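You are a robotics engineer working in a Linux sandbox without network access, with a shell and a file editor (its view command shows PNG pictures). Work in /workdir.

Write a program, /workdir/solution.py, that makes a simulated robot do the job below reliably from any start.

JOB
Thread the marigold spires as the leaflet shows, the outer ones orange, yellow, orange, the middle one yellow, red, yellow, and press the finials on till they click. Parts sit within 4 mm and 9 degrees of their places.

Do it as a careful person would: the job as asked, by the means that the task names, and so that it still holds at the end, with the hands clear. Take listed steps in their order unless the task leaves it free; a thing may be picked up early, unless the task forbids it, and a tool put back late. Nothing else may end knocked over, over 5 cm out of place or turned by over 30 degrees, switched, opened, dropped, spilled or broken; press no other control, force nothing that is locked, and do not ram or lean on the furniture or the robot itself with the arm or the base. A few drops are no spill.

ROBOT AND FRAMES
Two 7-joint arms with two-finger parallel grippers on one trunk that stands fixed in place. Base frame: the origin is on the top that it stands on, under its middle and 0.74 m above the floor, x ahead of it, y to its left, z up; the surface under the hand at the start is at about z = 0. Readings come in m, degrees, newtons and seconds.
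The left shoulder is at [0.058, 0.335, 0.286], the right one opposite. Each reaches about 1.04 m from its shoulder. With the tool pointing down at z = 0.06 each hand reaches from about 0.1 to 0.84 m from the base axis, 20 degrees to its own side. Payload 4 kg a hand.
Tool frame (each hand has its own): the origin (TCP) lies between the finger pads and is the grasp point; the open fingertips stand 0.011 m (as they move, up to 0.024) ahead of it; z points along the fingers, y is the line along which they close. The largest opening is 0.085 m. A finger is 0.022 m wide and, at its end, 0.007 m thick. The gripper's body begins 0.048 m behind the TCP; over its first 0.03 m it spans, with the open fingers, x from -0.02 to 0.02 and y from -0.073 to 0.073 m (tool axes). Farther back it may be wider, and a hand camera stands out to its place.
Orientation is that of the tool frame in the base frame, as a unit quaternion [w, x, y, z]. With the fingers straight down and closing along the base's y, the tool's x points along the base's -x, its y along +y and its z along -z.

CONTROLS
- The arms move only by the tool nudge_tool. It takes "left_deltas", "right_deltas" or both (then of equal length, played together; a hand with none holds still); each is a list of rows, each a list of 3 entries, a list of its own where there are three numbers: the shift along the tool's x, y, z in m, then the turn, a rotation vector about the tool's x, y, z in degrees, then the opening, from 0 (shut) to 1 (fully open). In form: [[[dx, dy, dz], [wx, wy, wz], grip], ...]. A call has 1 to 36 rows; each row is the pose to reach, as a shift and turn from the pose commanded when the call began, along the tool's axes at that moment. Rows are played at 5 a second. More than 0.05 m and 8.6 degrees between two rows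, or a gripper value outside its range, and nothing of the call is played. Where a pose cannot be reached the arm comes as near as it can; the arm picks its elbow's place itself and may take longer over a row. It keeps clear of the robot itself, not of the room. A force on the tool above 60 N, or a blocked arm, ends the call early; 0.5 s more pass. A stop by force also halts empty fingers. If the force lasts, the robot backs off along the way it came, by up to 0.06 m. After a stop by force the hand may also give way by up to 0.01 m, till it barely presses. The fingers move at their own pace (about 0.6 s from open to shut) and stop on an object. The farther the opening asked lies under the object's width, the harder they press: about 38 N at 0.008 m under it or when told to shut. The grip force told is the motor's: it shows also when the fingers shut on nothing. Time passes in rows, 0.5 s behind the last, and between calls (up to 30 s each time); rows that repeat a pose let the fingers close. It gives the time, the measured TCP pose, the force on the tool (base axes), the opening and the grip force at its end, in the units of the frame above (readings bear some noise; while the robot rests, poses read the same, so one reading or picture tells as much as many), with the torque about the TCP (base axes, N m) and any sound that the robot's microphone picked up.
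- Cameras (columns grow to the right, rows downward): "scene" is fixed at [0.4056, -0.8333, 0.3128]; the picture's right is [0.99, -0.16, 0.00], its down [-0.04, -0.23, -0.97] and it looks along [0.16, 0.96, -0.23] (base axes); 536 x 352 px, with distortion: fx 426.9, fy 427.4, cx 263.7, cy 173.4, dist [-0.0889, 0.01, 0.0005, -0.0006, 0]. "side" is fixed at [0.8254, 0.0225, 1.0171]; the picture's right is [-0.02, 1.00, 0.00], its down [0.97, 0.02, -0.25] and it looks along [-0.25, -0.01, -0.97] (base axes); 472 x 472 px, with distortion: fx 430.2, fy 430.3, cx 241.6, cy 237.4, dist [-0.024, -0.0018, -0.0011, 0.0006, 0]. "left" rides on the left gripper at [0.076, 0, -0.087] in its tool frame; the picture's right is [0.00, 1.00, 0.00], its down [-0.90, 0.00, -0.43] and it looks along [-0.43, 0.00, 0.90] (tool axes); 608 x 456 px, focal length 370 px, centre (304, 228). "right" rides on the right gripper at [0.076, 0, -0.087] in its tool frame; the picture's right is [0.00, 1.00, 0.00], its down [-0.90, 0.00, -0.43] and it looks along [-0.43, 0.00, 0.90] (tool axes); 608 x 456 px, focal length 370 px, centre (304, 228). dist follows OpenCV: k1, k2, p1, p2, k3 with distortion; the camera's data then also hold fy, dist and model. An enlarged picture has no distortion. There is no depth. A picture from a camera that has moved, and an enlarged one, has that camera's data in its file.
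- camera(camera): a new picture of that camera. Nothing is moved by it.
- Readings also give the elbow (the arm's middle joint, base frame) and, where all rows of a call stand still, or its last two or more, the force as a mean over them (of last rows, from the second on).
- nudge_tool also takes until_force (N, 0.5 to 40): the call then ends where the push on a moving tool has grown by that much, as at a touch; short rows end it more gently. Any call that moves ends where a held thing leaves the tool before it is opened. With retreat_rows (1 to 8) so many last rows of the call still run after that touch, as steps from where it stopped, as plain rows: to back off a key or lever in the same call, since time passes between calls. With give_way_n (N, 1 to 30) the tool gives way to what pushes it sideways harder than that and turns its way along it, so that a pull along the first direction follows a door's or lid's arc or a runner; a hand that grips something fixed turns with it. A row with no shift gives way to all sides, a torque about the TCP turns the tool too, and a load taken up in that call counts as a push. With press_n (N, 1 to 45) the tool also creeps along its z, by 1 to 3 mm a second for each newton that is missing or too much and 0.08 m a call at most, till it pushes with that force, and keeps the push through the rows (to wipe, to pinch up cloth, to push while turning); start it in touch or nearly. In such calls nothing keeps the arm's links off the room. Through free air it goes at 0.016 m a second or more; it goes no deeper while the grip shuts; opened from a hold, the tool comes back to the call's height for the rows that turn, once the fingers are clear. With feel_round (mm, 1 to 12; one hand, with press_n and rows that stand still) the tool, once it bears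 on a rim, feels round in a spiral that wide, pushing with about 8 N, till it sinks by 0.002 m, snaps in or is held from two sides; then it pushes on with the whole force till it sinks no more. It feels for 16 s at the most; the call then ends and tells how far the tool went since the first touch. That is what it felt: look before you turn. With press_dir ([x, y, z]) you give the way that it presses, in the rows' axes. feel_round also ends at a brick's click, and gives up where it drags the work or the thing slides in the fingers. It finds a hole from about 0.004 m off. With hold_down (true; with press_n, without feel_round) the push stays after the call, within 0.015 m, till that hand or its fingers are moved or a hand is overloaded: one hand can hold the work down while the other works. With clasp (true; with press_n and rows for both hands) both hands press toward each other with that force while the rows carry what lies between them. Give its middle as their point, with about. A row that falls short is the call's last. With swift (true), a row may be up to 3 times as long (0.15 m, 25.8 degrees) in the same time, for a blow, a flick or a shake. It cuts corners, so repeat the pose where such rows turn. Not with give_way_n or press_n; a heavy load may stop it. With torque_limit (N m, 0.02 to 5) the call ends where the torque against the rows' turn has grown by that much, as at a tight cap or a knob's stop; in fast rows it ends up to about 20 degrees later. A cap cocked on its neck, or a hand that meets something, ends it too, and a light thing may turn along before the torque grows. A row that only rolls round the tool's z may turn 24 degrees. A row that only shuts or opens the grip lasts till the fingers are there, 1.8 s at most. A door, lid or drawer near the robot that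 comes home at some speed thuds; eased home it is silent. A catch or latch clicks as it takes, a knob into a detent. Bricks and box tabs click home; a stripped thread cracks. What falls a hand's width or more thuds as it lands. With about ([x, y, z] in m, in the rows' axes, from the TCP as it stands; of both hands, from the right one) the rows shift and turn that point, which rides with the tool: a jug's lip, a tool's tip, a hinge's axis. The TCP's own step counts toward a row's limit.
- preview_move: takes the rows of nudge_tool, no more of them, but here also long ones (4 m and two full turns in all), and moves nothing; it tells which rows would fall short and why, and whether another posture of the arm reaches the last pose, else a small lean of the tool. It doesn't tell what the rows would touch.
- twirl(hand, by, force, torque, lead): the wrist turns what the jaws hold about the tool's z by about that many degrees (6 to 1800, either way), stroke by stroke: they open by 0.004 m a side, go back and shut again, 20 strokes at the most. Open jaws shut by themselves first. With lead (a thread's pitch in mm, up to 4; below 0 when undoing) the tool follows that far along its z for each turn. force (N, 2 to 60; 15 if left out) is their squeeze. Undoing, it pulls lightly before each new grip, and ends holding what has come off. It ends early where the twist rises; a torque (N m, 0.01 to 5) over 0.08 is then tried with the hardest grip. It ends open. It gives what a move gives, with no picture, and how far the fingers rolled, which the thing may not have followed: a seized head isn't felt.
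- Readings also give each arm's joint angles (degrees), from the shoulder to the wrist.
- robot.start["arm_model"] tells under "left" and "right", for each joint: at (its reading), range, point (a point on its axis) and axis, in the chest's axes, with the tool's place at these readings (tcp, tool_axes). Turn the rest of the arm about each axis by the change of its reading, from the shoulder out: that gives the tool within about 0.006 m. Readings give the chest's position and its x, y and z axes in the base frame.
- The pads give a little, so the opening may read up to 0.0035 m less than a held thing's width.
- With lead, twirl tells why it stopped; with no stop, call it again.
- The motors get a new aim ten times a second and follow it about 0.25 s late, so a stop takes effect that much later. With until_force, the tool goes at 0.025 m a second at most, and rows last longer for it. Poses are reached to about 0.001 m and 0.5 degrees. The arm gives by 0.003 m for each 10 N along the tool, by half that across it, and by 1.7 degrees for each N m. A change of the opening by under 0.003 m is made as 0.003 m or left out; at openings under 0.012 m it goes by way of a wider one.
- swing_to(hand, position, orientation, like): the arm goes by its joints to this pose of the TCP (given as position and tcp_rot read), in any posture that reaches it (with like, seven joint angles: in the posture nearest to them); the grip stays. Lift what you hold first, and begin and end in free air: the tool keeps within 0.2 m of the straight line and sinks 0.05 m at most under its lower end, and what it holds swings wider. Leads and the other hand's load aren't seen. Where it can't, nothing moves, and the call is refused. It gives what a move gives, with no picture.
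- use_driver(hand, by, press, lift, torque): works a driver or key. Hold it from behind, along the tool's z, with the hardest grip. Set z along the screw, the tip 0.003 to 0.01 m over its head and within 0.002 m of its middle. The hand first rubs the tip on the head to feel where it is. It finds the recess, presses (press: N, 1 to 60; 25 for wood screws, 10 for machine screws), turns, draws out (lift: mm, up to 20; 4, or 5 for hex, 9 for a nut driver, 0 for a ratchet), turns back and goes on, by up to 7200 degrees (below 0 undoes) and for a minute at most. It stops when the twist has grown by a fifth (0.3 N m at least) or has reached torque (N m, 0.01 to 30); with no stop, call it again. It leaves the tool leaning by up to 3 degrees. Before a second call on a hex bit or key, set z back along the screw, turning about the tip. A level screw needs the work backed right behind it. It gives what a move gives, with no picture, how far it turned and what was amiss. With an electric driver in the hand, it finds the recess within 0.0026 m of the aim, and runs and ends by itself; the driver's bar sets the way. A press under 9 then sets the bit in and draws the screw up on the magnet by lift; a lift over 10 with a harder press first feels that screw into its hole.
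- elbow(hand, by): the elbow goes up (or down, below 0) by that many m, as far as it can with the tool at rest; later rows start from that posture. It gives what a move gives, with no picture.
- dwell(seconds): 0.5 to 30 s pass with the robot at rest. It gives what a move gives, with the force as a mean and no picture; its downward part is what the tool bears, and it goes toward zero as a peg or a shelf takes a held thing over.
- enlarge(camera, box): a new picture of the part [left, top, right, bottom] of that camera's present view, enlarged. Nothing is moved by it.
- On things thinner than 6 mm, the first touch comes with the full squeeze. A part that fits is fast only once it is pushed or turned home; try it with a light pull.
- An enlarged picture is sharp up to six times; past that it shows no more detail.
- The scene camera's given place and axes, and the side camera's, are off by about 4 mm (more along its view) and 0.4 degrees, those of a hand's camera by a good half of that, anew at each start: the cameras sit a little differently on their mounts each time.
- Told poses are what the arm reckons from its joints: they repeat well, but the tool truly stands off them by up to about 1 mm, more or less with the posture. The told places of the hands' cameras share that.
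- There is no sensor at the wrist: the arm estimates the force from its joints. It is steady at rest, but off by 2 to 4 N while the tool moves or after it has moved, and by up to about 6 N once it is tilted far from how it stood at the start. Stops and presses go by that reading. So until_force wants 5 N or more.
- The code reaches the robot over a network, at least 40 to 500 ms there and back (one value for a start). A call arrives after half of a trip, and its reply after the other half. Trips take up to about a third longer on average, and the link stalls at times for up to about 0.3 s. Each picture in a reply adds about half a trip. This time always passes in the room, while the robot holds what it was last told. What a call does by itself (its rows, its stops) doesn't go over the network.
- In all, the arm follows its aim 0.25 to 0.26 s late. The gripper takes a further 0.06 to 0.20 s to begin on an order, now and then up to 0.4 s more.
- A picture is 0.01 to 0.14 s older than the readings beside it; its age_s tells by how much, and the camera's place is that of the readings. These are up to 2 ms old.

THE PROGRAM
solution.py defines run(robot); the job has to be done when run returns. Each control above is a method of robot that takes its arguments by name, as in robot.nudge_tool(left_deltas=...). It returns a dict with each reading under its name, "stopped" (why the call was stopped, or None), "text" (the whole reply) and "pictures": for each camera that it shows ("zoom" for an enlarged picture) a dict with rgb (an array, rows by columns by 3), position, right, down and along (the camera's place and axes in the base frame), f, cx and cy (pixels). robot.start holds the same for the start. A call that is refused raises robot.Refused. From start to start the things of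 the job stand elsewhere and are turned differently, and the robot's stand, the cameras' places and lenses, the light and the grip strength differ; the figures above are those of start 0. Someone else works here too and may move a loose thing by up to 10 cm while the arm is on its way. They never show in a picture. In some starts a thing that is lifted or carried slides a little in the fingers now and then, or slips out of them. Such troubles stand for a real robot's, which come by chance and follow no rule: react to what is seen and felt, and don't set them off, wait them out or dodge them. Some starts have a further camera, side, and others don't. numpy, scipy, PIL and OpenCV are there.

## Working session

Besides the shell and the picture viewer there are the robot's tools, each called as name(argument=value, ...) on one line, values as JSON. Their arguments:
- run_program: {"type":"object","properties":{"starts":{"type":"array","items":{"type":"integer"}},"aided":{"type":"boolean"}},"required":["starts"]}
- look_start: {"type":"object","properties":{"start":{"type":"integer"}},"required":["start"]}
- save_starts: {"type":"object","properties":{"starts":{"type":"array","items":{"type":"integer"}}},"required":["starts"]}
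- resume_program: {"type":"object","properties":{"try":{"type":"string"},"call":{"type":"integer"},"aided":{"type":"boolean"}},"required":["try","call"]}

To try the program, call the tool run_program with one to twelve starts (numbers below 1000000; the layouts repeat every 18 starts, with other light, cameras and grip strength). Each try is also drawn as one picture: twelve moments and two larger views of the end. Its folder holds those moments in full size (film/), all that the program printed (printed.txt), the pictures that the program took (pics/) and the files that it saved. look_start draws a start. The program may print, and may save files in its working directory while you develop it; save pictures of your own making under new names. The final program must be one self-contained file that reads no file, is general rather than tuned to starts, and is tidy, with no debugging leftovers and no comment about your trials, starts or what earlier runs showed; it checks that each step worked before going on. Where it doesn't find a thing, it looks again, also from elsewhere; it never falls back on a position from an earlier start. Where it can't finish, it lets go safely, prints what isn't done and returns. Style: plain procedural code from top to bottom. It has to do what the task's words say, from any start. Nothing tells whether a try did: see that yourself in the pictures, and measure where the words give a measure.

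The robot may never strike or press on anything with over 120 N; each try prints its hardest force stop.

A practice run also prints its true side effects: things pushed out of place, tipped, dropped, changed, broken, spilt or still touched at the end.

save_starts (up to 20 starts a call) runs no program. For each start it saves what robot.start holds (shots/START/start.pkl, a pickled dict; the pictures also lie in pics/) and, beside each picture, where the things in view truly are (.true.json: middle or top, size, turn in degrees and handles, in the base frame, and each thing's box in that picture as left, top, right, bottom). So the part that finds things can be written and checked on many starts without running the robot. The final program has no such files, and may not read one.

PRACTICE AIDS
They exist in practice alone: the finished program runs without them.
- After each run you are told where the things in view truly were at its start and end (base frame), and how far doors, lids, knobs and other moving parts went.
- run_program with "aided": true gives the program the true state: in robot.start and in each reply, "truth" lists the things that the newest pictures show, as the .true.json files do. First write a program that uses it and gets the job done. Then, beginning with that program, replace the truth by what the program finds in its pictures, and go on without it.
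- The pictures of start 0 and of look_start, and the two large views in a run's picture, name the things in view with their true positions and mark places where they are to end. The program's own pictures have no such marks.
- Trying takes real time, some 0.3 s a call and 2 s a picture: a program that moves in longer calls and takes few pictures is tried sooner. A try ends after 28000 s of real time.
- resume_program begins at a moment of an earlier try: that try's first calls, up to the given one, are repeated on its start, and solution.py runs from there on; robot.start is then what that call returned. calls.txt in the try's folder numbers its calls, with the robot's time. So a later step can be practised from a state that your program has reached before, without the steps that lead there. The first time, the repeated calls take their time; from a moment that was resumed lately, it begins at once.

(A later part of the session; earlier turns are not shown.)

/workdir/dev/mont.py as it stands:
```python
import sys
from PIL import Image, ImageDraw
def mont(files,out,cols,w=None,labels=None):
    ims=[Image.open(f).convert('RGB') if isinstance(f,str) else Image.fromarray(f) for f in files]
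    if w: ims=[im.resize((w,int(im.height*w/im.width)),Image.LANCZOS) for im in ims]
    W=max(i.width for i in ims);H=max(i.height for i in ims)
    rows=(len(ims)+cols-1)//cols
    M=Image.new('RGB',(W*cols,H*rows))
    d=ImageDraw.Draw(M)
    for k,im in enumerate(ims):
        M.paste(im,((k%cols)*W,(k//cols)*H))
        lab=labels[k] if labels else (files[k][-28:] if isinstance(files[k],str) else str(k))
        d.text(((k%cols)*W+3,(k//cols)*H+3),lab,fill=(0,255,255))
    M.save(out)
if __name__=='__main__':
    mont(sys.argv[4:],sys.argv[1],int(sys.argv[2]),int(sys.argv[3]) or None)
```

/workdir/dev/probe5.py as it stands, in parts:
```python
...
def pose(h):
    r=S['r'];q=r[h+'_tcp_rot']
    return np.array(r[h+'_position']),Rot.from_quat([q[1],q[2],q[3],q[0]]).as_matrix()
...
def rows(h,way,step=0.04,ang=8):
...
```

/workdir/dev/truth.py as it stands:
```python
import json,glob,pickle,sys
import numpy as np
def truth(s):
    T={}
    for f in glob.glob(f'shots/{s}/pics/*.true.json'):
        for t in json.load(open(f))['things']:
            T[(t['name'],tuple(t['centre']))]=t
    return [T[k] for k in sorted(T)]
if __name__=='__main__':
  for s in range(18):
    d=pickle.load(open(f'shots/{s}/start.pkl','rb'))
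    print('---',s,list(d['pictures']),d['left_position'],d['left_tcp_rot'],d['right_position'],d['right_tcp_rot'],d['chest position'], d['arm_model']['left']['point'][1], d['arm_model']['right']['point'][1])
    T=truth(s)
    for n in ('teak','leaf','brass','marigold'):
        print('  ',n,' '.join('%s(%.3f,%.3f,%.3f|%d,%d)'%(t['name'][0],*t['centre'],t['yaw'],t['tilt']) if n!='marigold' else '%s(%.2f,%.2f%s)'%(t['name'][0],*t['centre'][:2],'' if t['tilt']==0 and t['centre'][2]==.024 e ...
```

```bash
cd /workdir
cat > dev/data.py <<'E'
import json,glob,numpy as np,cv2,sys
sys.path.insert(0,'/workdir/dev')
from truth import truth
def load(f):
    c=json.load(open(f.replace('.png','.json')))
    c={k:(np.array(v) if isinstance(v,list) else v) for k,v in c.items()}
    c['rgb']=cv2.imread(f)[:,:,::-1].copy();c['file']=f
    return c
def views(s,h='*',run='007'):
    return [load(f) for f in sorted(glob.glob(f'/workdir/runs/{run}_start{s}/pics/*_{h}.png')) if '/000_' not in f and 'zoom' not in f]
def zooms(s,run='007'):
    return [load(f) for f in sorted(glob.glob(f'/workdir/runs/{run}_start{s}/pics/*_zoom.png'))]
def proj(c,P):
    d=np.array(P)-c['position'];z=d@c['along']
    return np.array([c['cx']+c['f']*(d@c['right'])/z,c['cy']+c['f']*(d@c['down'])/z])
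SS=[1,2,3,8,11,14,15,17]
E
cat > dev/col.py <<'E'
from data import *
for s in SS:
  T=truth(s)
  for h in('left','right'):
    V=views(s,h)
    px=np.concatenate([v['rgb'][:280:4,::4].reshape(-1,3) for v in V])
    hs=cv2.cvtColor(px[None].astype(np.float32)/255,cv2.COLOR_RGB2HSV)[0]
    m=(hs[:,0]>22)&(hs[:,0]<50)&(hs[:,1]>.38)&(hs[:,1]<.75)&(hs[:,2]>.5)
    wood=np.median(px[m]/px[m][:,:1].astype(float),0)
    g=np.array([1,.78,.48])/wood
    out={}
    for v in V:
        im=cv2.cvtColor((v['rgb']*g/255).astype(np.float32),cv2.COLOR_RGB2HSV)
        for t in T:
            c=np.array(t['centre']);r=7
            if 'plinth' in t['name']: c=c*[1,1,0]+[0,0,.028];r=14
            if 'finial' in t['name']: r=4
            u,w=proj(v,c).astype(int)
            if 20<u<588 and 20<w<270: out.setdefault(t['name'][:4],[]).append(im[w-r:w+r+1,u-r:u+r+1].reshape(-1,3))
    print(s,h[0],wood[1:].round(2),' '.join('%s h%.0f-%.0f s%.2f-%.2f'%(k,*np.percentile((np.concatenate(a)[:,0]+60)%360-60,[20,80]),*np.percentile(np.concatenate(a)[:,1],[20,80])) for k,a in sorted(out.items())))
E
python3 dev/col.py; python3 - <<'E'
import sys;sys.path.insert(0,'/workdir/dev')
from data import *
from mont import mont
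Z=[z for s in (1,15,17) for z in zooms(s)]
print(len(Z))
mont([z['rgb'] for z in Z][:24],'/workdir/dev/m1.png',6,300)
E
```

```text
1 l [0.77 0.48] oran h20-45 s0.78-1.00 red  h0-61 s0.60-1.00 teak h24-26 s0.65-0.69 yell h41-58 s0.75-1.00
1 r [0.82 0.51] bras h35-39 s0.74-0.91 leaf h83-86 s0.57-0.64 oran h22-50 s0.66-1.00 teak h23-25 s0.55-0.63 yell h41-64 s0.68-1.00
2 l [0.74 0.46] bras h34-40 s0.71-0.92 leaf h81-82 s0.60-0.65 oran h22-41 s0.79-1.00 red  h-1-35 s0.68-0.98 teak h25-25 s0.66-0.69 yell h42-55 s0.75-1.00
2 r [0.84 0.54] bras h34-38 s0.78-0.97 leaf h83-88 s0.56-0.69 oran h18-27 s0.91-1.00 teak h24-25 s0.57-0.60 yell h38-44 s0.94-1.00
3 l [0.82 0.53] bras h34-40 s0.75-0.96 oran h19-28 s0.89-1.00 red  h-1-7 s0.89-1.00 teak h24-25 s0.62-0.68 yell h40-48 s0.85-1.00
3 r [0.83 0.56] bras h36-40 s0.71-0.91 leaf h83-92 s0.56-0.66 oran h21-28 s0.92-1.00 teak h22-24 s0.49-0.53
8 l [0.81 0.52] bras h35-39 s0.75-0.89 leaf h83-87 s0.61-0.69 oran h21-44 s0.79-1.00 red  h-2-36 s0.76-1.00 teak h24-25 s0.64-0.68 yell h41-57 s0.78-1.00
8 r [0.81 0.53] bras h34-40 s0.71-0.95 leaf h83-88 s0.55-0.66 oran h19-26 s0.92-1.00 teak h23-24 s0.58-0.61 yell h38-45 s0.93-1.00
11 l [0.76 0.48] bras h37-43 s0.60-0.90 leaf h83-87 s0.58-0.70 oran h19-28 s0.89-1.00 teak h24-25 s0.64-0.68 yell h40-49 s0.85-1.00
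11 r [0.78 0.51] bras h35-39 s0.72-0.96 leaf h82-86 s0.56-0.68 oran h16-27 s0.85-1.00 teak h23-25 s0.51-0.59 yell h37-45 s0.82-1.00
14 l [0.78 0.48] bras h34-41 s0.64-0.93 leaf h84-95 s0.55-0.69 oran h21-69 s0.56-1.00 teak h24-25 s0.60-0.66
14 r [0.79 0.5 ] leaf h82-96 s0.55-0.73 oran h19-30 s0.91-1.00 teak h24-25 s0.66-0.68 yell h40-53 s0.86-1.00
15 l [0.71 0.42] bras h37-41 s0.70-0.82 leaf h81-87 s0.59-0.67 oran h22-44 s0.77-1.00 red  h-1-40 s0.70-0.99 teak h24-25 s0.64-0.69 yell h42-56 s0.76-1.00
15 r [0.76 0.47] bras h37-42 s0.63-0.95 leaf h83-86 s0.56-0.63 oran h19-32 s0.89-1.00 teak h23-24 s0.59-0.63 yell h39-50 s0.86-1.00
17 l [0.79 0.51] bras h34-37 s0.82-0.94 leaf h82-92 s0.57-0.69 oran h22-28 s0.91-1.00 red  h-2-17 s0.87-1.00 teak h24-25 s0.62-0.67 yell h41-47 s0.90-1.00
17 r [0.79 0.51] bras h34-39 s0.77-0.94 leaf h82-84 s0.55-0.62 oran h21-41 s0.82-1.00 teak h24-25 s0.50-0.54 yell h40-56 s0.83-1.00
25
```

View /workdir/dev/m1.png

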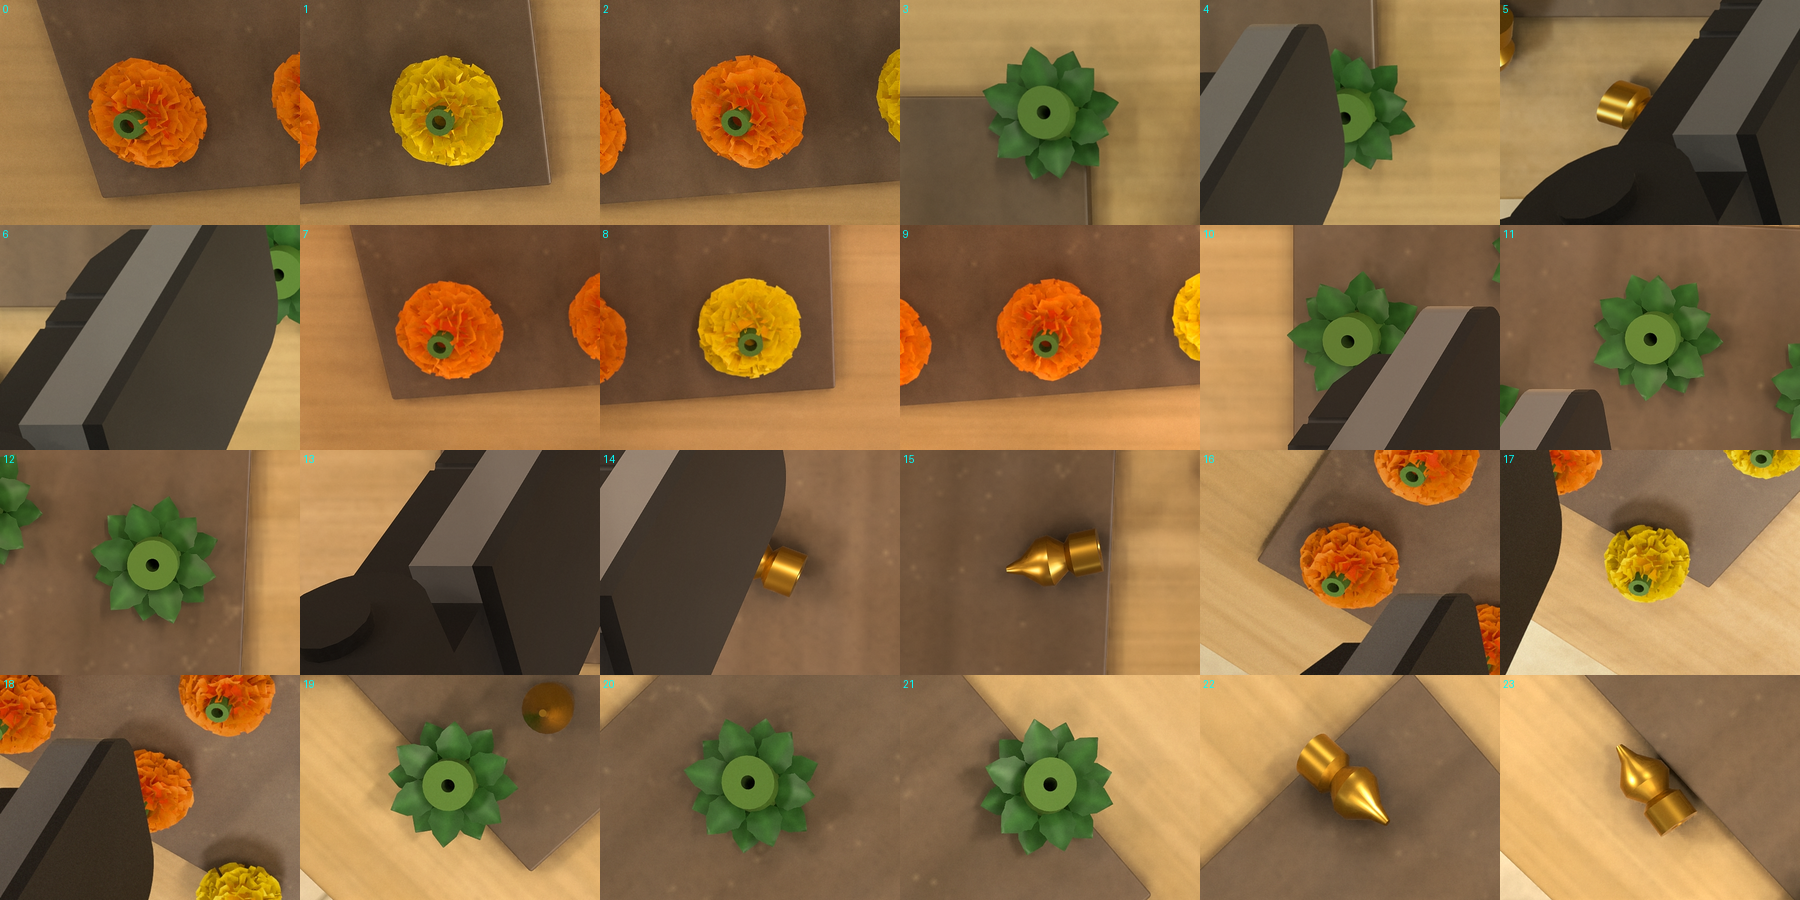

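```bash
cd /workdir; cat > dev/p0_head.py <<'E'
"""Thread three marigold spires as the leaflet shows and press their finials on.

The hand cameras survey the bench. Each part is then measured from close by, picked up,
measured again in the fingers, and lowered over its rod, whose tip is measured from two
sides just before. Lengths are in metres and angles in degrees. A tool pose is
(position, rotation matrix); a part's pose is (foot, axis): the lower mouth of its bore
and the direction from there to its top.
"""
import itertools

import cv2
import numpy as np
from scipy.spatial.transform import Rotation

UP = np.array([0.0, 0.0, 1.0])
HANDS = ("left", "right")

# The leaflet's steps, rod by rod.
LAYERS = (("leaf", "leaf", "leaf"),
          ("orange", "yellow", "orange"),
          ("yellow", "red", "yellow"),
          ("orange", "yellow", "orange"),
          ("finial", "finial", "finial"))

# The kit. An outline lists (radius, height) along the edges that show in a picture.
MAT_TOP = 0.008
PLINTH = np.array([0.25, 0.085, 0.028])
ROD_PITCH = 0.08
ROD_TIP = 0.150
MARIGOLD = dict(height=0.032, radius=0.0225, grip_at=0.016, open=0.75, shut=0.44, paint="green",
                outline=np.array([[5.7, 32], [3, 32]]) / 1000)
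SHAPES = dict(
    orange=MARIGOLD, yellow=MARIGOLD, red=MARIGOLD,
    leaf=dict(height=0.016, radius=0.0275, grip_at=0.006, open=0.86, shut=0.58, paint="green",
              outline=np.array([[11, 16], [3, 16]]) / 1000),
    finial=dict(height=0.042, radius=0.011, grip_at=0.017, open=0.42, shut=0.1, paint="brass",
                outline=np.array([[10, 0], [10, 13], [6, 16.5], [11, 22.5], [10.2, 27], [4, 35],
                                  [1, 42]]) / 1000),
    rod=dict(paint="brass", outline=np.array([[2, -30], [2, -3], [0.8, 0]]) / 1000))


# ---------------------------------------------------------------- geometry

def unit(v):
    return v / np.maximum(np.linalg.norm(v, axis=-1, keepdims=True), 1e-12)


def angle(a, b):
    return np.degrees(np.arccos(np.clip(np.sum(unit(a) * unit(b), axis=-1), -1, 1)))


def turn(axis, degrees):
    return Rotation.from_rotvec(np.multiply.outer(np.radians(degrees), unit(axis))).as_matrix()


def align(a, b):
    """The smallest rotation that takes direction a to direction b."""
    return turn(np.cross(a, b), angle(a, b))


def heading(degrees, from_up=90.0):
    """The direction of that azimuth which stands from_up degrees off the vertical."""
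    return turn(UP, degrees) @ turn(np.array([0.0, 1, 0]), from_up) @ UP


def across(axis):
    """Two unit vectors square to the axis and to each other."""
    first = unit(np.cross(axis, np.eye(3)[np.argmin(np.abs(axis))]))
    return first, np.cross(axis, first)


def pointing_down(yaw, lean=0.0):
    """Tool axes with the fingers down, the camera facing yaw, and its side lowered by lean."""
    return turn(UP, yaw) @ turn(np.array([0.0, -1, 0]), lean) @ np.diag([-1.0, 1, -1])


def middle(part):
    return part["foot"] + part["axis"] * SHAPES[part["kind"]]["height"] / 2


E
cat > dev/p1_fit.py <<'E'
# ---------------------------------------------------------------- fitting shapes to pictures

def project(pic, points):
    rays = points - pic["position"]
    depth = np.maximum(rays @ pic["along"], 1e-4)
    return np.stack([pic["cx"] + pic["f"] * (rays @ pic["right"]) / depth,
                     pic["cy"] + pic["f"] * (rays @ pic["down"]) / depth], axis=-1)


def sight_lines(pic, pixels):
    pixels = np.asarray(pixels, float)
    return unit(pic["along"] + (pixels[..., :1] - pic["cx"]) / pic["f"] * pic["right"]
                + (pixels[..., 1:] - pic["cy"]) / pic["f"] * pic["down"])


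def on_level(pic, pixels, z):
    """Where the pixels' lines of sight meet the height z."""
    rays = sight_lines(pic, pixels)
    return pic["position"] + rays * (z - pic["position"][2]) / np.minimum(rays[..., 2:], -1e-3)


def pixel_size(pic, point):
    return (point - pic["position"]) @ pic["along"] / pic["f"]


def sample(image, pixels):
    """The image at a 2-d grid of pixels; zero outside it."""
    return cv2.remap(image, pixels.astype(np.float32), None, cv2.INTER_LINEAR)


def paints(pic):
    """Masks of the kit's colours."""
    hue, sat, value = cv2.split(cv2.cvtColor(cv2.GaussianBlur(pic["image"], (0, 0), 0.7) / 255,
                                             cv2.COLOR_RGB2HSV))
    hue = (hue + 60) % 360 - 60
    vivid = (sat > 0.8) & (value > 0.15)
    return dict(green=(hue > 58) & (hue < 170) & (sat > 0.15) & (value > 0.09),
                red=vivid & (hue > -20) & (hue < 10),
                orange=vivid & (hue >= 10) & (hue < 33),
                yellow=vivid & (hue >= 33) & (hue < 58),
                brass=(hue > 24) & (hue < 55) & (sat > 0.69) & (value > 0.06),
                teak=(hue > 15) & (hue < 28.5) & (sat > 0.44) & (sat < 0.78) & (value > 0.25))


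def edges_of(outline, foot, axis, eye):
    """Points and tangents of the visible edges of a turned shape: rims and flanks."""
    first, second = across(axis)
    points, tangents = [], []
    for radius, height in outline[outline[:, 1] > -0.02]:
        around = np.linspace(0, 2 * np.pi, int(12 + 5000 * radius), endpoint=False)[:, None]
        spokes = np.cos(around) * first + np.sin(around) * second
        points.append(foot + height * axis + radius * spokes)
        tangents.append(np.cross(axis, spokes))
    if np.ptp(outline[:, 1]) == 0:
        return np.concatenate(points), np.concatenate(tangents)
    eye_height = (eye - foot) @ axis
    toward = eye - foot - eye_height * axis
    for (r0, h0), (r1, h1) in zip(outline, outline[1:]):
        cosine = (r0 + (r1 - r0) / (h1 - h0) * (eye_height - h0)) / np.linalg.norm(toward)
        if abs(cosine) < 0.98:
            share = np.linspace(0.1, 0.9, int(4 + 900 * np.hypot(r1 - r0, h1 - h0)))[:, None]
            for side in (-1, 1):
                spoke = cosine * unit(toward) + side * np.sqrt(1 - cosine ** 2) * np.cross(axis, unit(toward))
                flank = (h1 - h0) * axis + (r1 - r0) * spoke
                points.append(foot + h0 * axis + r0 * spoke + share * flank)
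                tangents.append(np.tile(unit(flank), (len(share), 1)))
    points, tangents = np.concatenate(points), np.concatenate(tangents)
    way = points[:, None] - foot + np.geomspace(0.0004, 0.04, 16)[:, None] * unit(eye - points)[:, None]
    heights = way @ axis
    radii = np.linalg.norm(way - heights[..., None] * axis, axis=-1)
    seen = (radii > np.interp(heights, outline[:, 1], outline[:, 0], 0, 0) - 0.00005).all(axis=1)
    return points[seen], tangents[seen]


def face_of(outline, foot, axis, eye):
    """Points that must show the shape's own colour."""
    first, second = across(axis)
    if np.ptp(outline[:, 1]) == 0:
        around = np.linspace(0, 2 * np.pi, 24, endpoint=False)[:, None]
        spokes = np.cos(around) * first + np.sin(around) * second
        return foot + outline[0, 1] * axis + outline[:, 0].mean() * spokes
    heights = np.linspace(outline[0, 1], outline[-1, 1], 14)[1:-1, None]
    side = unit(np.cross(axis, eye - foot)) * np.interp(heights, outline[:, 1], outline[:, 0])
    return np.concatenate([foot + heights * axis + share * side for share in (-0.65, 0, 0.65)])


def edge_pixels(pic, outline, foot, axis):
    """Edge points, their pixels, and the edges' normals in the picture."""
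    points, tangents = edges_of(outline, foot, axis, pic["position"])
    pixels = project(pic, points)
    along = unit(project(pic, points + 1e-4 * tangents) - pixels)
    return points, pixels, along[:, ::-1] * [1, -1]


def rough_fits(pic, shape, guesses, reach):
    """Slides each guessed pose over the picture; gives the poses that match, best first."""
    size = pixel_size(pic, guesses[0][0] + guesses[0][1] * shape["outline"][:, 1].mean())
    stride = max(1.5, 0.0004 / size)
    smooth = cv2.GaussianBlur(pic["image"], (0, 0), 0.4 * stride)
    dx, dy = (cv2.Sobel(smooth, cv2.CV_32F, *order) * stride / 8 for order in ((1, 0), (0, 1)))
    slopes = cv2.GaussianBlur(np.dstack([(dx * dx).sum(2), 2 * (dx * dy).sum(2), (dy * dy).sum(2)]),
                              (0, 0), 0.6 * stride)
    slopes /= slopes[..., :1] + slopes[..., 2:] + 60
    paint = cv2.GaussianBlur(paints(pic)[shape["paint"]].astype(np.float32), (0, 0), stride)
    steps = np.arange(-reach / size, reach / size + 1, 1.5 * stride)
    shifts = np.stack(np.meshgrid(steps, steps), axis=-1).reshape(-1, 1, 2)
    found = []
    for foot, axis in guesses:
        _, pixels, normals = edge_pixels(pic, shape["outline"], foot, axis)
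        weights = np.stack([normals[:, 0] ** 2, normals.prod(axis=1), normals[:, 1] ** 2], axis=1)
        score = (sample(slopes, pixels + shifts) * weights).sum(axis=2).mean(axis=1)
        face = project(pic, face_of(shape["outline"], foot, axis, pic["position"]))
        score += 0.5 * sample(paint, face + shifts).mean(axis=1)
        du, dv = shifts[score.argmax(), 0] * size
        found.append((score.max(), foot + du * pic["right"] + dv * pic["down"], axis))
    return [pose[1:] for pose in sorted(found, key=lambda pose: -pose[0])]


def edge_offsets(image, pixels, normals, span):
    """For each edge point: how far off the picture's edge lies, and whether there is one."""
    step = max(0.5, span / 10)
    offsets = np.arange(-np.ceil(span / step) - 2, np.ceil(span / step) + 3) * step
    strips = sample(image, pixels[:, None] + offsets[:, None] * normals[:, None])
    slope = np.linalg.norm(strips[:, 2:] - strips[:, :-2], axis=2) / (2 * step)
    before, here, after = slope[:, :-2], slope[:, 1:-1], slope[:, 2:]
    peaks = (here >= before) & (here > after) & (here > 1.5)
    merit = peaks * np.sqrt(here) * np.exp(-(offsets[2:-2] / span) ** 2)
    best = np.arange(len(pixels)), merit.argmax(axis=1)
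    bend = np.minimum(before[best] - 2 * here[best] + after[best], -1e-6)
    offset = offsets[2:-2][best[1]] + step * (before[best] - after[best]) / (2 * bend)
    inside = (pixels > span + 3).all(axis=1) & (pixels < np.array(image.shape[1::-1]) - span - 4).all(axis=1)
    return offset, peaks[best] & inside


def fine_fit(pic, shape, foot, axis, tilt_free):
    """Pulls a pose onto the picture's edges. Gives foot, axis and the share of edges that agree."""
    outline = shape["outline"]
    image = cv2.GaussianBlur(pic["image"], (0, 0), 1.0)
    lever = outline[:, 1].mean()
    start, start_axis = foot + lever * axis, axis
    centre = start
    size = pixel_size(pic, centre)
    prior = np.array([1 / 0.01] * 3 + [1 / np.radians(tilt_free)] * 3) * 0.7
    for span in (1.2, 1.0, 0.8, 0.6, 0.5, 0.4, 0.3, 0.3, 0.3):
        span = max(span / 1000 / size, 2.0 + span)
        points, pixels, normals = edge_pixels(pic, outline, centre - lever * axis, axis)
        offset, found = edge_offsets(image, pixels, normals, span)
        moves = [np.eye(3)[i] for i in range(3)] + [np.cross(np.eye(3)[i], points - centre) for i in range(3)]
        gains = np.stack([((project(pic, points + 1e-5 * move) - pixels) * normals).sum(axis=1) / 1e-5
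                          for move in moves], axis=1)
        drift = np.concatenate([centre - start, np.cross(start_axis, axis)])
        change = np.zeros(6)
        for _ in range(4):
            weight = found / (1 + ((offset - gains @ change) / (0.3 * span)) ** 2) ** 2
            change = np.linalg.solve(gains.T @ (gains * weight[:, None]) + np.diag(prior ** 2),
                                     gains.T @ (offset * weight) - prior ** 2 * drift)
        centre, axis = centre + change[:3], Rotation.from_rotvec(change[3:]).apply(axis)
    agree = found & (np.abs(offset - gains @ change) < max(0.9, 0.00013 / size))
    return centre - lever * axis, axis, agree.mean()


def fit_shape(pic, shape, guesses, reach, tilt_free=15.0):
    """The shape's pose in the picture, within reach of one of the guesses; None if it isn't there."""
    fits = [fine_fit(pic, shape, foot, axis, tilt_free)
            for foot, axis in rough_fits(pic, shape, guesses, reach)[:5]]
    foot, axis, agree = max(fits, key=lambda fit: fit[2])
    face = project(pic, face_of(shape["outline"], foot, axis, pic["position"]))
    painted = sample(paints(pic)[shape["paint"]].astype(np.float32), face[None]).mean()
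    if agree < 0.5 or painted < 0.3:
        return None
    return dict(foot=foot, axis=axis, agree=agree)


E
cat > dev/lib.py <<'E'
import glob,sys
sys.path.insert(0,'/workdir/dev')
for _f in sorted(glob.glob('/workdir/dev/p[0-9]_*.py')): exec(compile(open(_f).read(),_f,'exec'))
from data import load,views,zooms,truth,SS
from mont import mont
np.set_printoptions(precision=4,suppress=True,linewidth=150)
def prep(p,g=(1,1,1)):
    p['image']=(p['rgb']*np.array(g)).astype(np.float32);return p
def L(run,n):
    return prep(load(glob.glob(f'/workdir/runs/{run}_*/pics/{n:03d}_*.png')[0]))
def draw(pic,shape,f,im=None):
    im=pic['rgb'].copy() if im is None else im
    if f is not None:
        for u in edge_pixels(pic,shape['outline'],f['foot'],f['axis'])[1]: cv2.circle(im,tuple(np.round(u*16).astype(int)),16,(0,255,255),-1,cv2.LINE_AA,4)
    return im
E
cat > dev/cal.py <<'E'
from lib import *
import time
F=SHAPES['finial'];out=[];items=[]
def G(c,hs,ts): return [(np.array(c)-.021*heading(h,t),heading(h,t)) for h in hs for t in ts]
import os
cases=[('003',2,G([.452,-.156,.018],range(0,360,15),[87])),('005',56,G([.452,-.156,.018],range(0,360,15),[87])),('005',58,G([.452,-.156,.018],range(0,360,15),[87])),
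('005',62,G([.452,-.156,.118],[-19],[87])),('005',64,G([.487,.048,.191],[0],[0])),('005',91,G([.487,.048,.159],[0],[0])),('006',96,G([.487,.048,.162],[0],[0])),('006',98,G([.487,.048,.162],[0],[0])),('006',101,G([.487,.048,.162],[0],[0]))]
P=[L(r,n) for r,n,g in cases]
for it in range(5):
    fits=[]
    for p,(r,n,g) in zip(P,cases):
        t=time.time()
        a=max([fine_fit(p,F,*x,15) for x in rough_fits(p,F,g,.006)[:3]],key=lambda f:f[2]);fits.append(a)
        if it in(0,4): print(r,n,a[0]+.021*a[1],a[1],'%.2f %.2fs'%(a[2],time.time()-t))
    # profile update, jointly with the poses
    o=F['outline'];n=o.size;rows=[];rhs=[]
    for k,(p,(foot,axis,_)) in enumerate(zip(P,fits)):
        X,U,N=edge_pixels(p,o,foot,axis);off,ok=edge_offsets(cv2.GaussianBlur(p['image'],(0,0),1),U,N,(.0008 if it<3 else .0004)/pixel_size(p,foot))
        h=(X-foot)@axis;sp=unit(X-foot-h[:,None]*axis);J=np.zeros((len(X),n+6*len(P)))
        d=lambda m:((project(p,X+1e-5*m)-U)*N).sum(1)/1e-5
        for i in range(len(o)):
            w=np.interp(h,o[:,1],np.eye(len(o))[i]);J[:,2*i]=w*d(sp);J[:,2*i+1]=w*d(axis)
        for i in range(3): J[:,n+6*k+i]=d(np.eye(3)[i]);J[:,n+6*k+3+i]=d(np.cross(np.eye(3)[i],X-foot))
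        rows.append(J[ok]);rhs.append(off[ok])
    J=np.concatenate(rows);b=np.concatenate(rhs);reg=np.r_[[100.]*n,[30,30,30,3,3,3]*len(P)];reg[1]=reg[n-1]=1e7;x=np.zeros(J.shape[1])
    for _ in range(8):
        w=1/(1+((b-J@x)/1.0)**2)**(2 if _>2 else 1);x=np.linalg.solve(J.T@(J*w[:,None])+np.diag(reg**2),J.T@(b*w))
    F['outline']=o+x[:n].reshape(-1,2);print((F['outline']*1e3).round(2).tolist())
mont([draw(p,F,dict(foot=f[0],axis=f[1])) for p,f in zip(P,fits)][2:8],'/workdir/dev/m1.png',3)
E
python3 dev/cal.py
```

```text
003 2 [ 0.452  -0.1555  0.0186] [ 0.9746 -0.2047  0.0905] 0.35 0.28s
005 56 [ 0.4488 -0.1558  0.0184] [-0.85    0.5256  0.0349] 0.30 0.25s
005 58 [ 0.4511 -0.1568  0.0173] [ 0.9974 -0.0259  0.0678] 0.34 0.23s
005 62 [ 0.4506 -0.1551  0.1189] [ 0.9474 -0.3028  0.1036] 0.31 0.06s
005 64 [0.4877 0.0489 0.1895] [-0.0204  0.0057  0.9998] 0.40 0.06s
005 91 [0.4888 0.049  0.1575] [-0.0472 -0.0052  0.9989] 0.51 0.06s
006 96 [0.4853 0.0508 0.163 ] [0.0298 0.0102 0.9995] 0.44 0.06s
006 98 [0.4863 0.0483 0.1621] [0.0225 0.0108 0.9997] 0.45 0.06s
006 101 [0.486  0.0481 0.1618] [0.0265 0.0325 0.9991] 0.42 0.06s
[[10.1, 0.0], [9.92, 12.89], [6.07, 16.2], [10.89, 22.54], [10.32, 27.03], [4.1, 34.98], [0.82, 42.0]]
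[[10.06, 0.0], [9.83, 12.9], [6.08, 15.83], [10.82, 22.6], [10.32, 27.05], [4.09, 34.98], [0.85, 42.0]]
[[10.04, 0.0], [9.77, 12.82], [6.04, 15.69], [10.77, 22.5], [10.34, 26.99], [4.09, 34.96], [0.87, 42.0]]
[[9.97, 0.0], [9.69, 12.8], [5.96, 15.62], [10.73, 22.46], [10.33, 26.94], [4.1, 34.9], [0.84, 42.0]]
003 2 [ 0.4529 -0.1563  0.0166] [ 0.9985 -0.0222  0.05  ] 0.33 0.26s
005 56 [ 0.4517 -0.1561  0.0191] [ 0.9939 -0.063   0.0908] 0.42 0.29s
005 58 [ 0.4513 -0.1564  0.0175] [ 0.9946 -0.0249  0.1007] 0.37 0.26s
005 62 [ 0.4508 -0.1552  0.12  ] [ 0.9513 -0.2832  0.1216] 0.44 0.06s
005 64 [0.4878 0.049  0.1899] [-0.0591  0.0259  0.9979] 0.41 0.06s
005 91 [0.4812 0.0477 0.1607] [-0.1294 -0.0074  0.9916] 0.65 0.06s
006 96 [0.4856 0.0506 0.163 ] [0.015  0.0258 0.9996] 0.56 0.07s
006 98 [0.4874 0.0478 0.1618] [ 0.0194 -0.0011  0.9998] 0.51 0.07s
006 101 [0.4843 0.0473 0.1627] [-0.0182  0.0094  0.9998] 0.51 0.07s
[[9.92, 0.0], [9.66, 12.78], [5.94, 15.62], [10.75, 22.44], [10.35, 26.91], [4.1, 34.91], [0.84, 42.0]]
```

View /workdir/dev/m1.png

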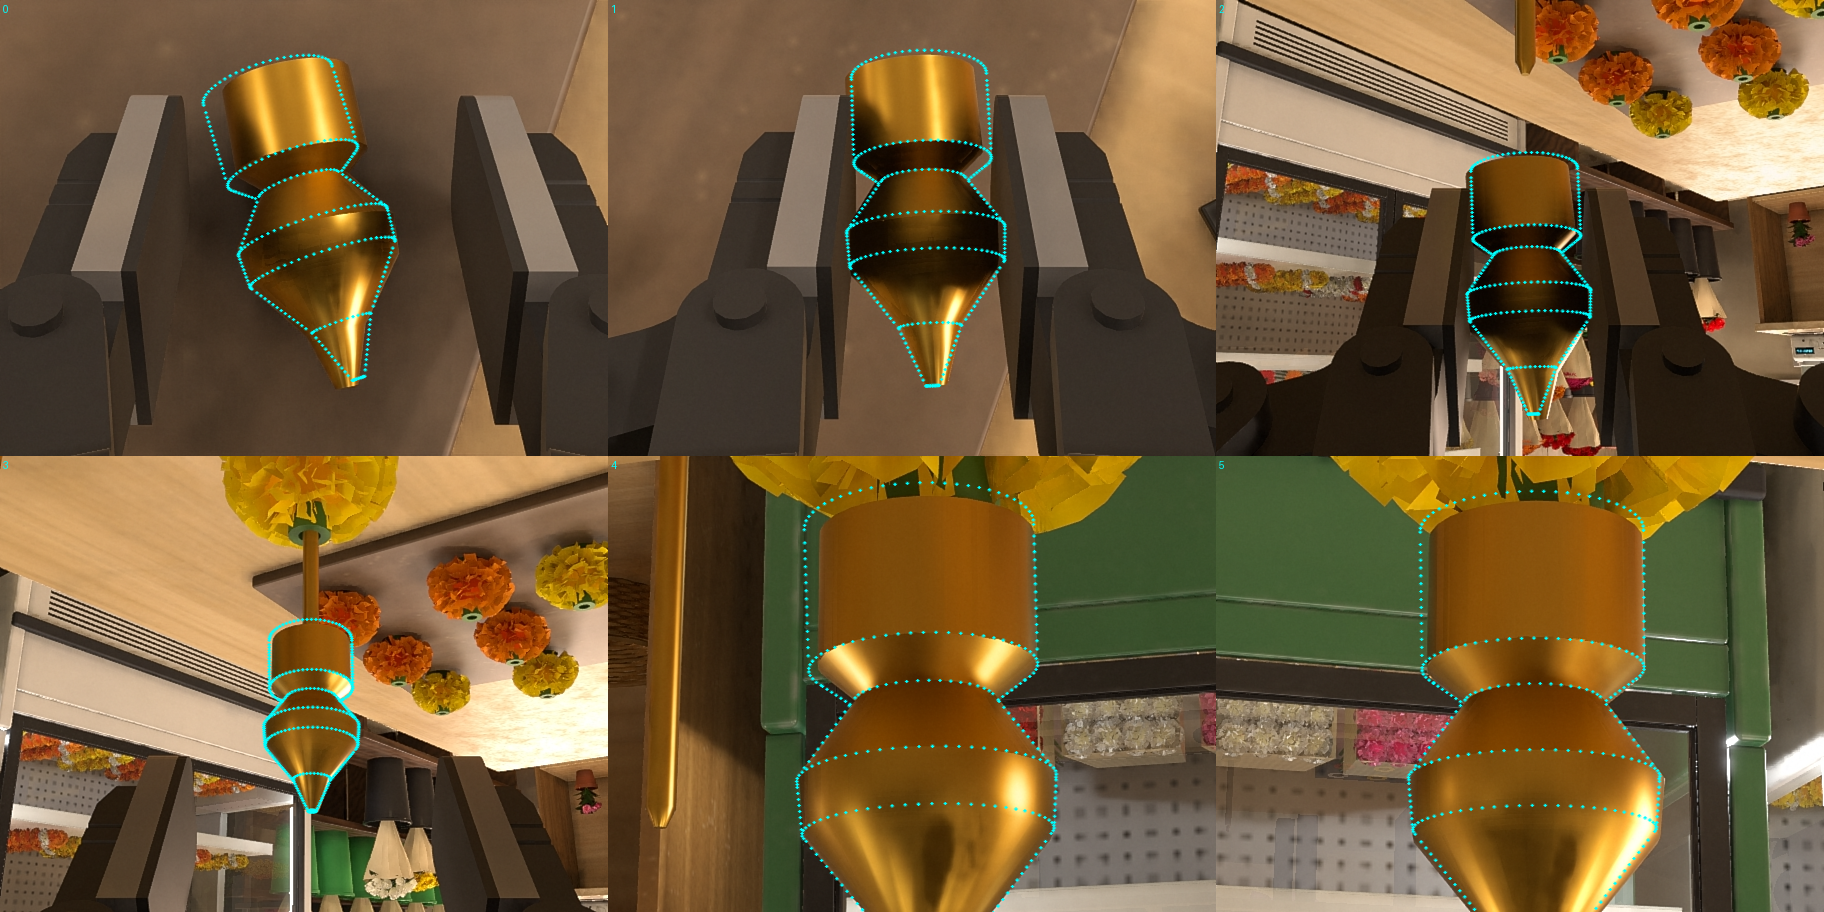

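```bash
cd /workdir; python3 - <<'E'
s=open('dev/p0_head.py').read()
s=s.replace("""[[10, 0], [10, 13], [6, 16.5], [11, 22.5], [10.2, 27], [4, 35],
                                  [1, 42]]""","""[[9.2, 0], [9.2, 12], [5.8, 15], [10.9, 21.8], [10.3, 26.5], [3.7, 34.6],
                                  [0.9, 42]]""")
open('dev/p0_head.py','w').write(s)
s=open('dev/p1_fit.py').read()
s=s.replace("""    for radius, height in outline[outline[:, 1] > -0.02]:
""","""    runs = np.diff(outline, axis=0)
    bends = np.concatenate([[90], angle(runs[:-1], runs[1:]), [90]])
    for radius, height in outline[(bends > 38) & (outline[:, 1] > -0.02)]:
""")
open('dev/p1_fit.py','w').write(s)
E
python3 dev/cal.py | tail -11
```

```text
[[9.42, 0.0], [9.43, 11.93], [5.95, 14.91], [10.87, 21.83], [10.36, 26.89], [3.45, 35.35], [0.39, 42.0]]
003 2 [ 0.4507 -0.1562  0.0169] [-0.9651 -0.258   0.0451] 0.30 0.23s
005 56 [ 0.452  -0.1557  0.0182] [ 0.9815 -0.1886  0.0344] 0.44 0.23s
005 58 [ 0.4519 -0.1562  0.0187] [ 0.9967 -0.0685  0.0428] 0.52 0.23s
005 62 [ 0.4509 -0.1551  0.1191] [ 0.951  -0.3088  0.0162] 0.38 0.06s
005 64 [0.4876 0.0484 0.1905] [-0.0301  0.054   0.9981] 0.53 0.06s
005 91 [0.4838 0.0481 0.1604] [-0.1155 -0.0085  0.9933] 0.89 0.06s
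006 96 [0.487  0.0485 0.163 ] [-0.0032  0.0063  1.    ] 0.83 0.07s
006 98 [0.4863 0.0486 0.163 ] [-0.0047  0.0028  1.    ] 0.83 0.07s
006 101 [0.485  0.0478 0.1631] [-0.003  -0.0046  1.    ] 0.81 0.07s
[[9.4, 0.0], [9.42, 11.9], [5.95, 14.89], [10.84, 21.78], [10.36, 26.82], [3.21, 35.61], [0.4, 42.0]]
```

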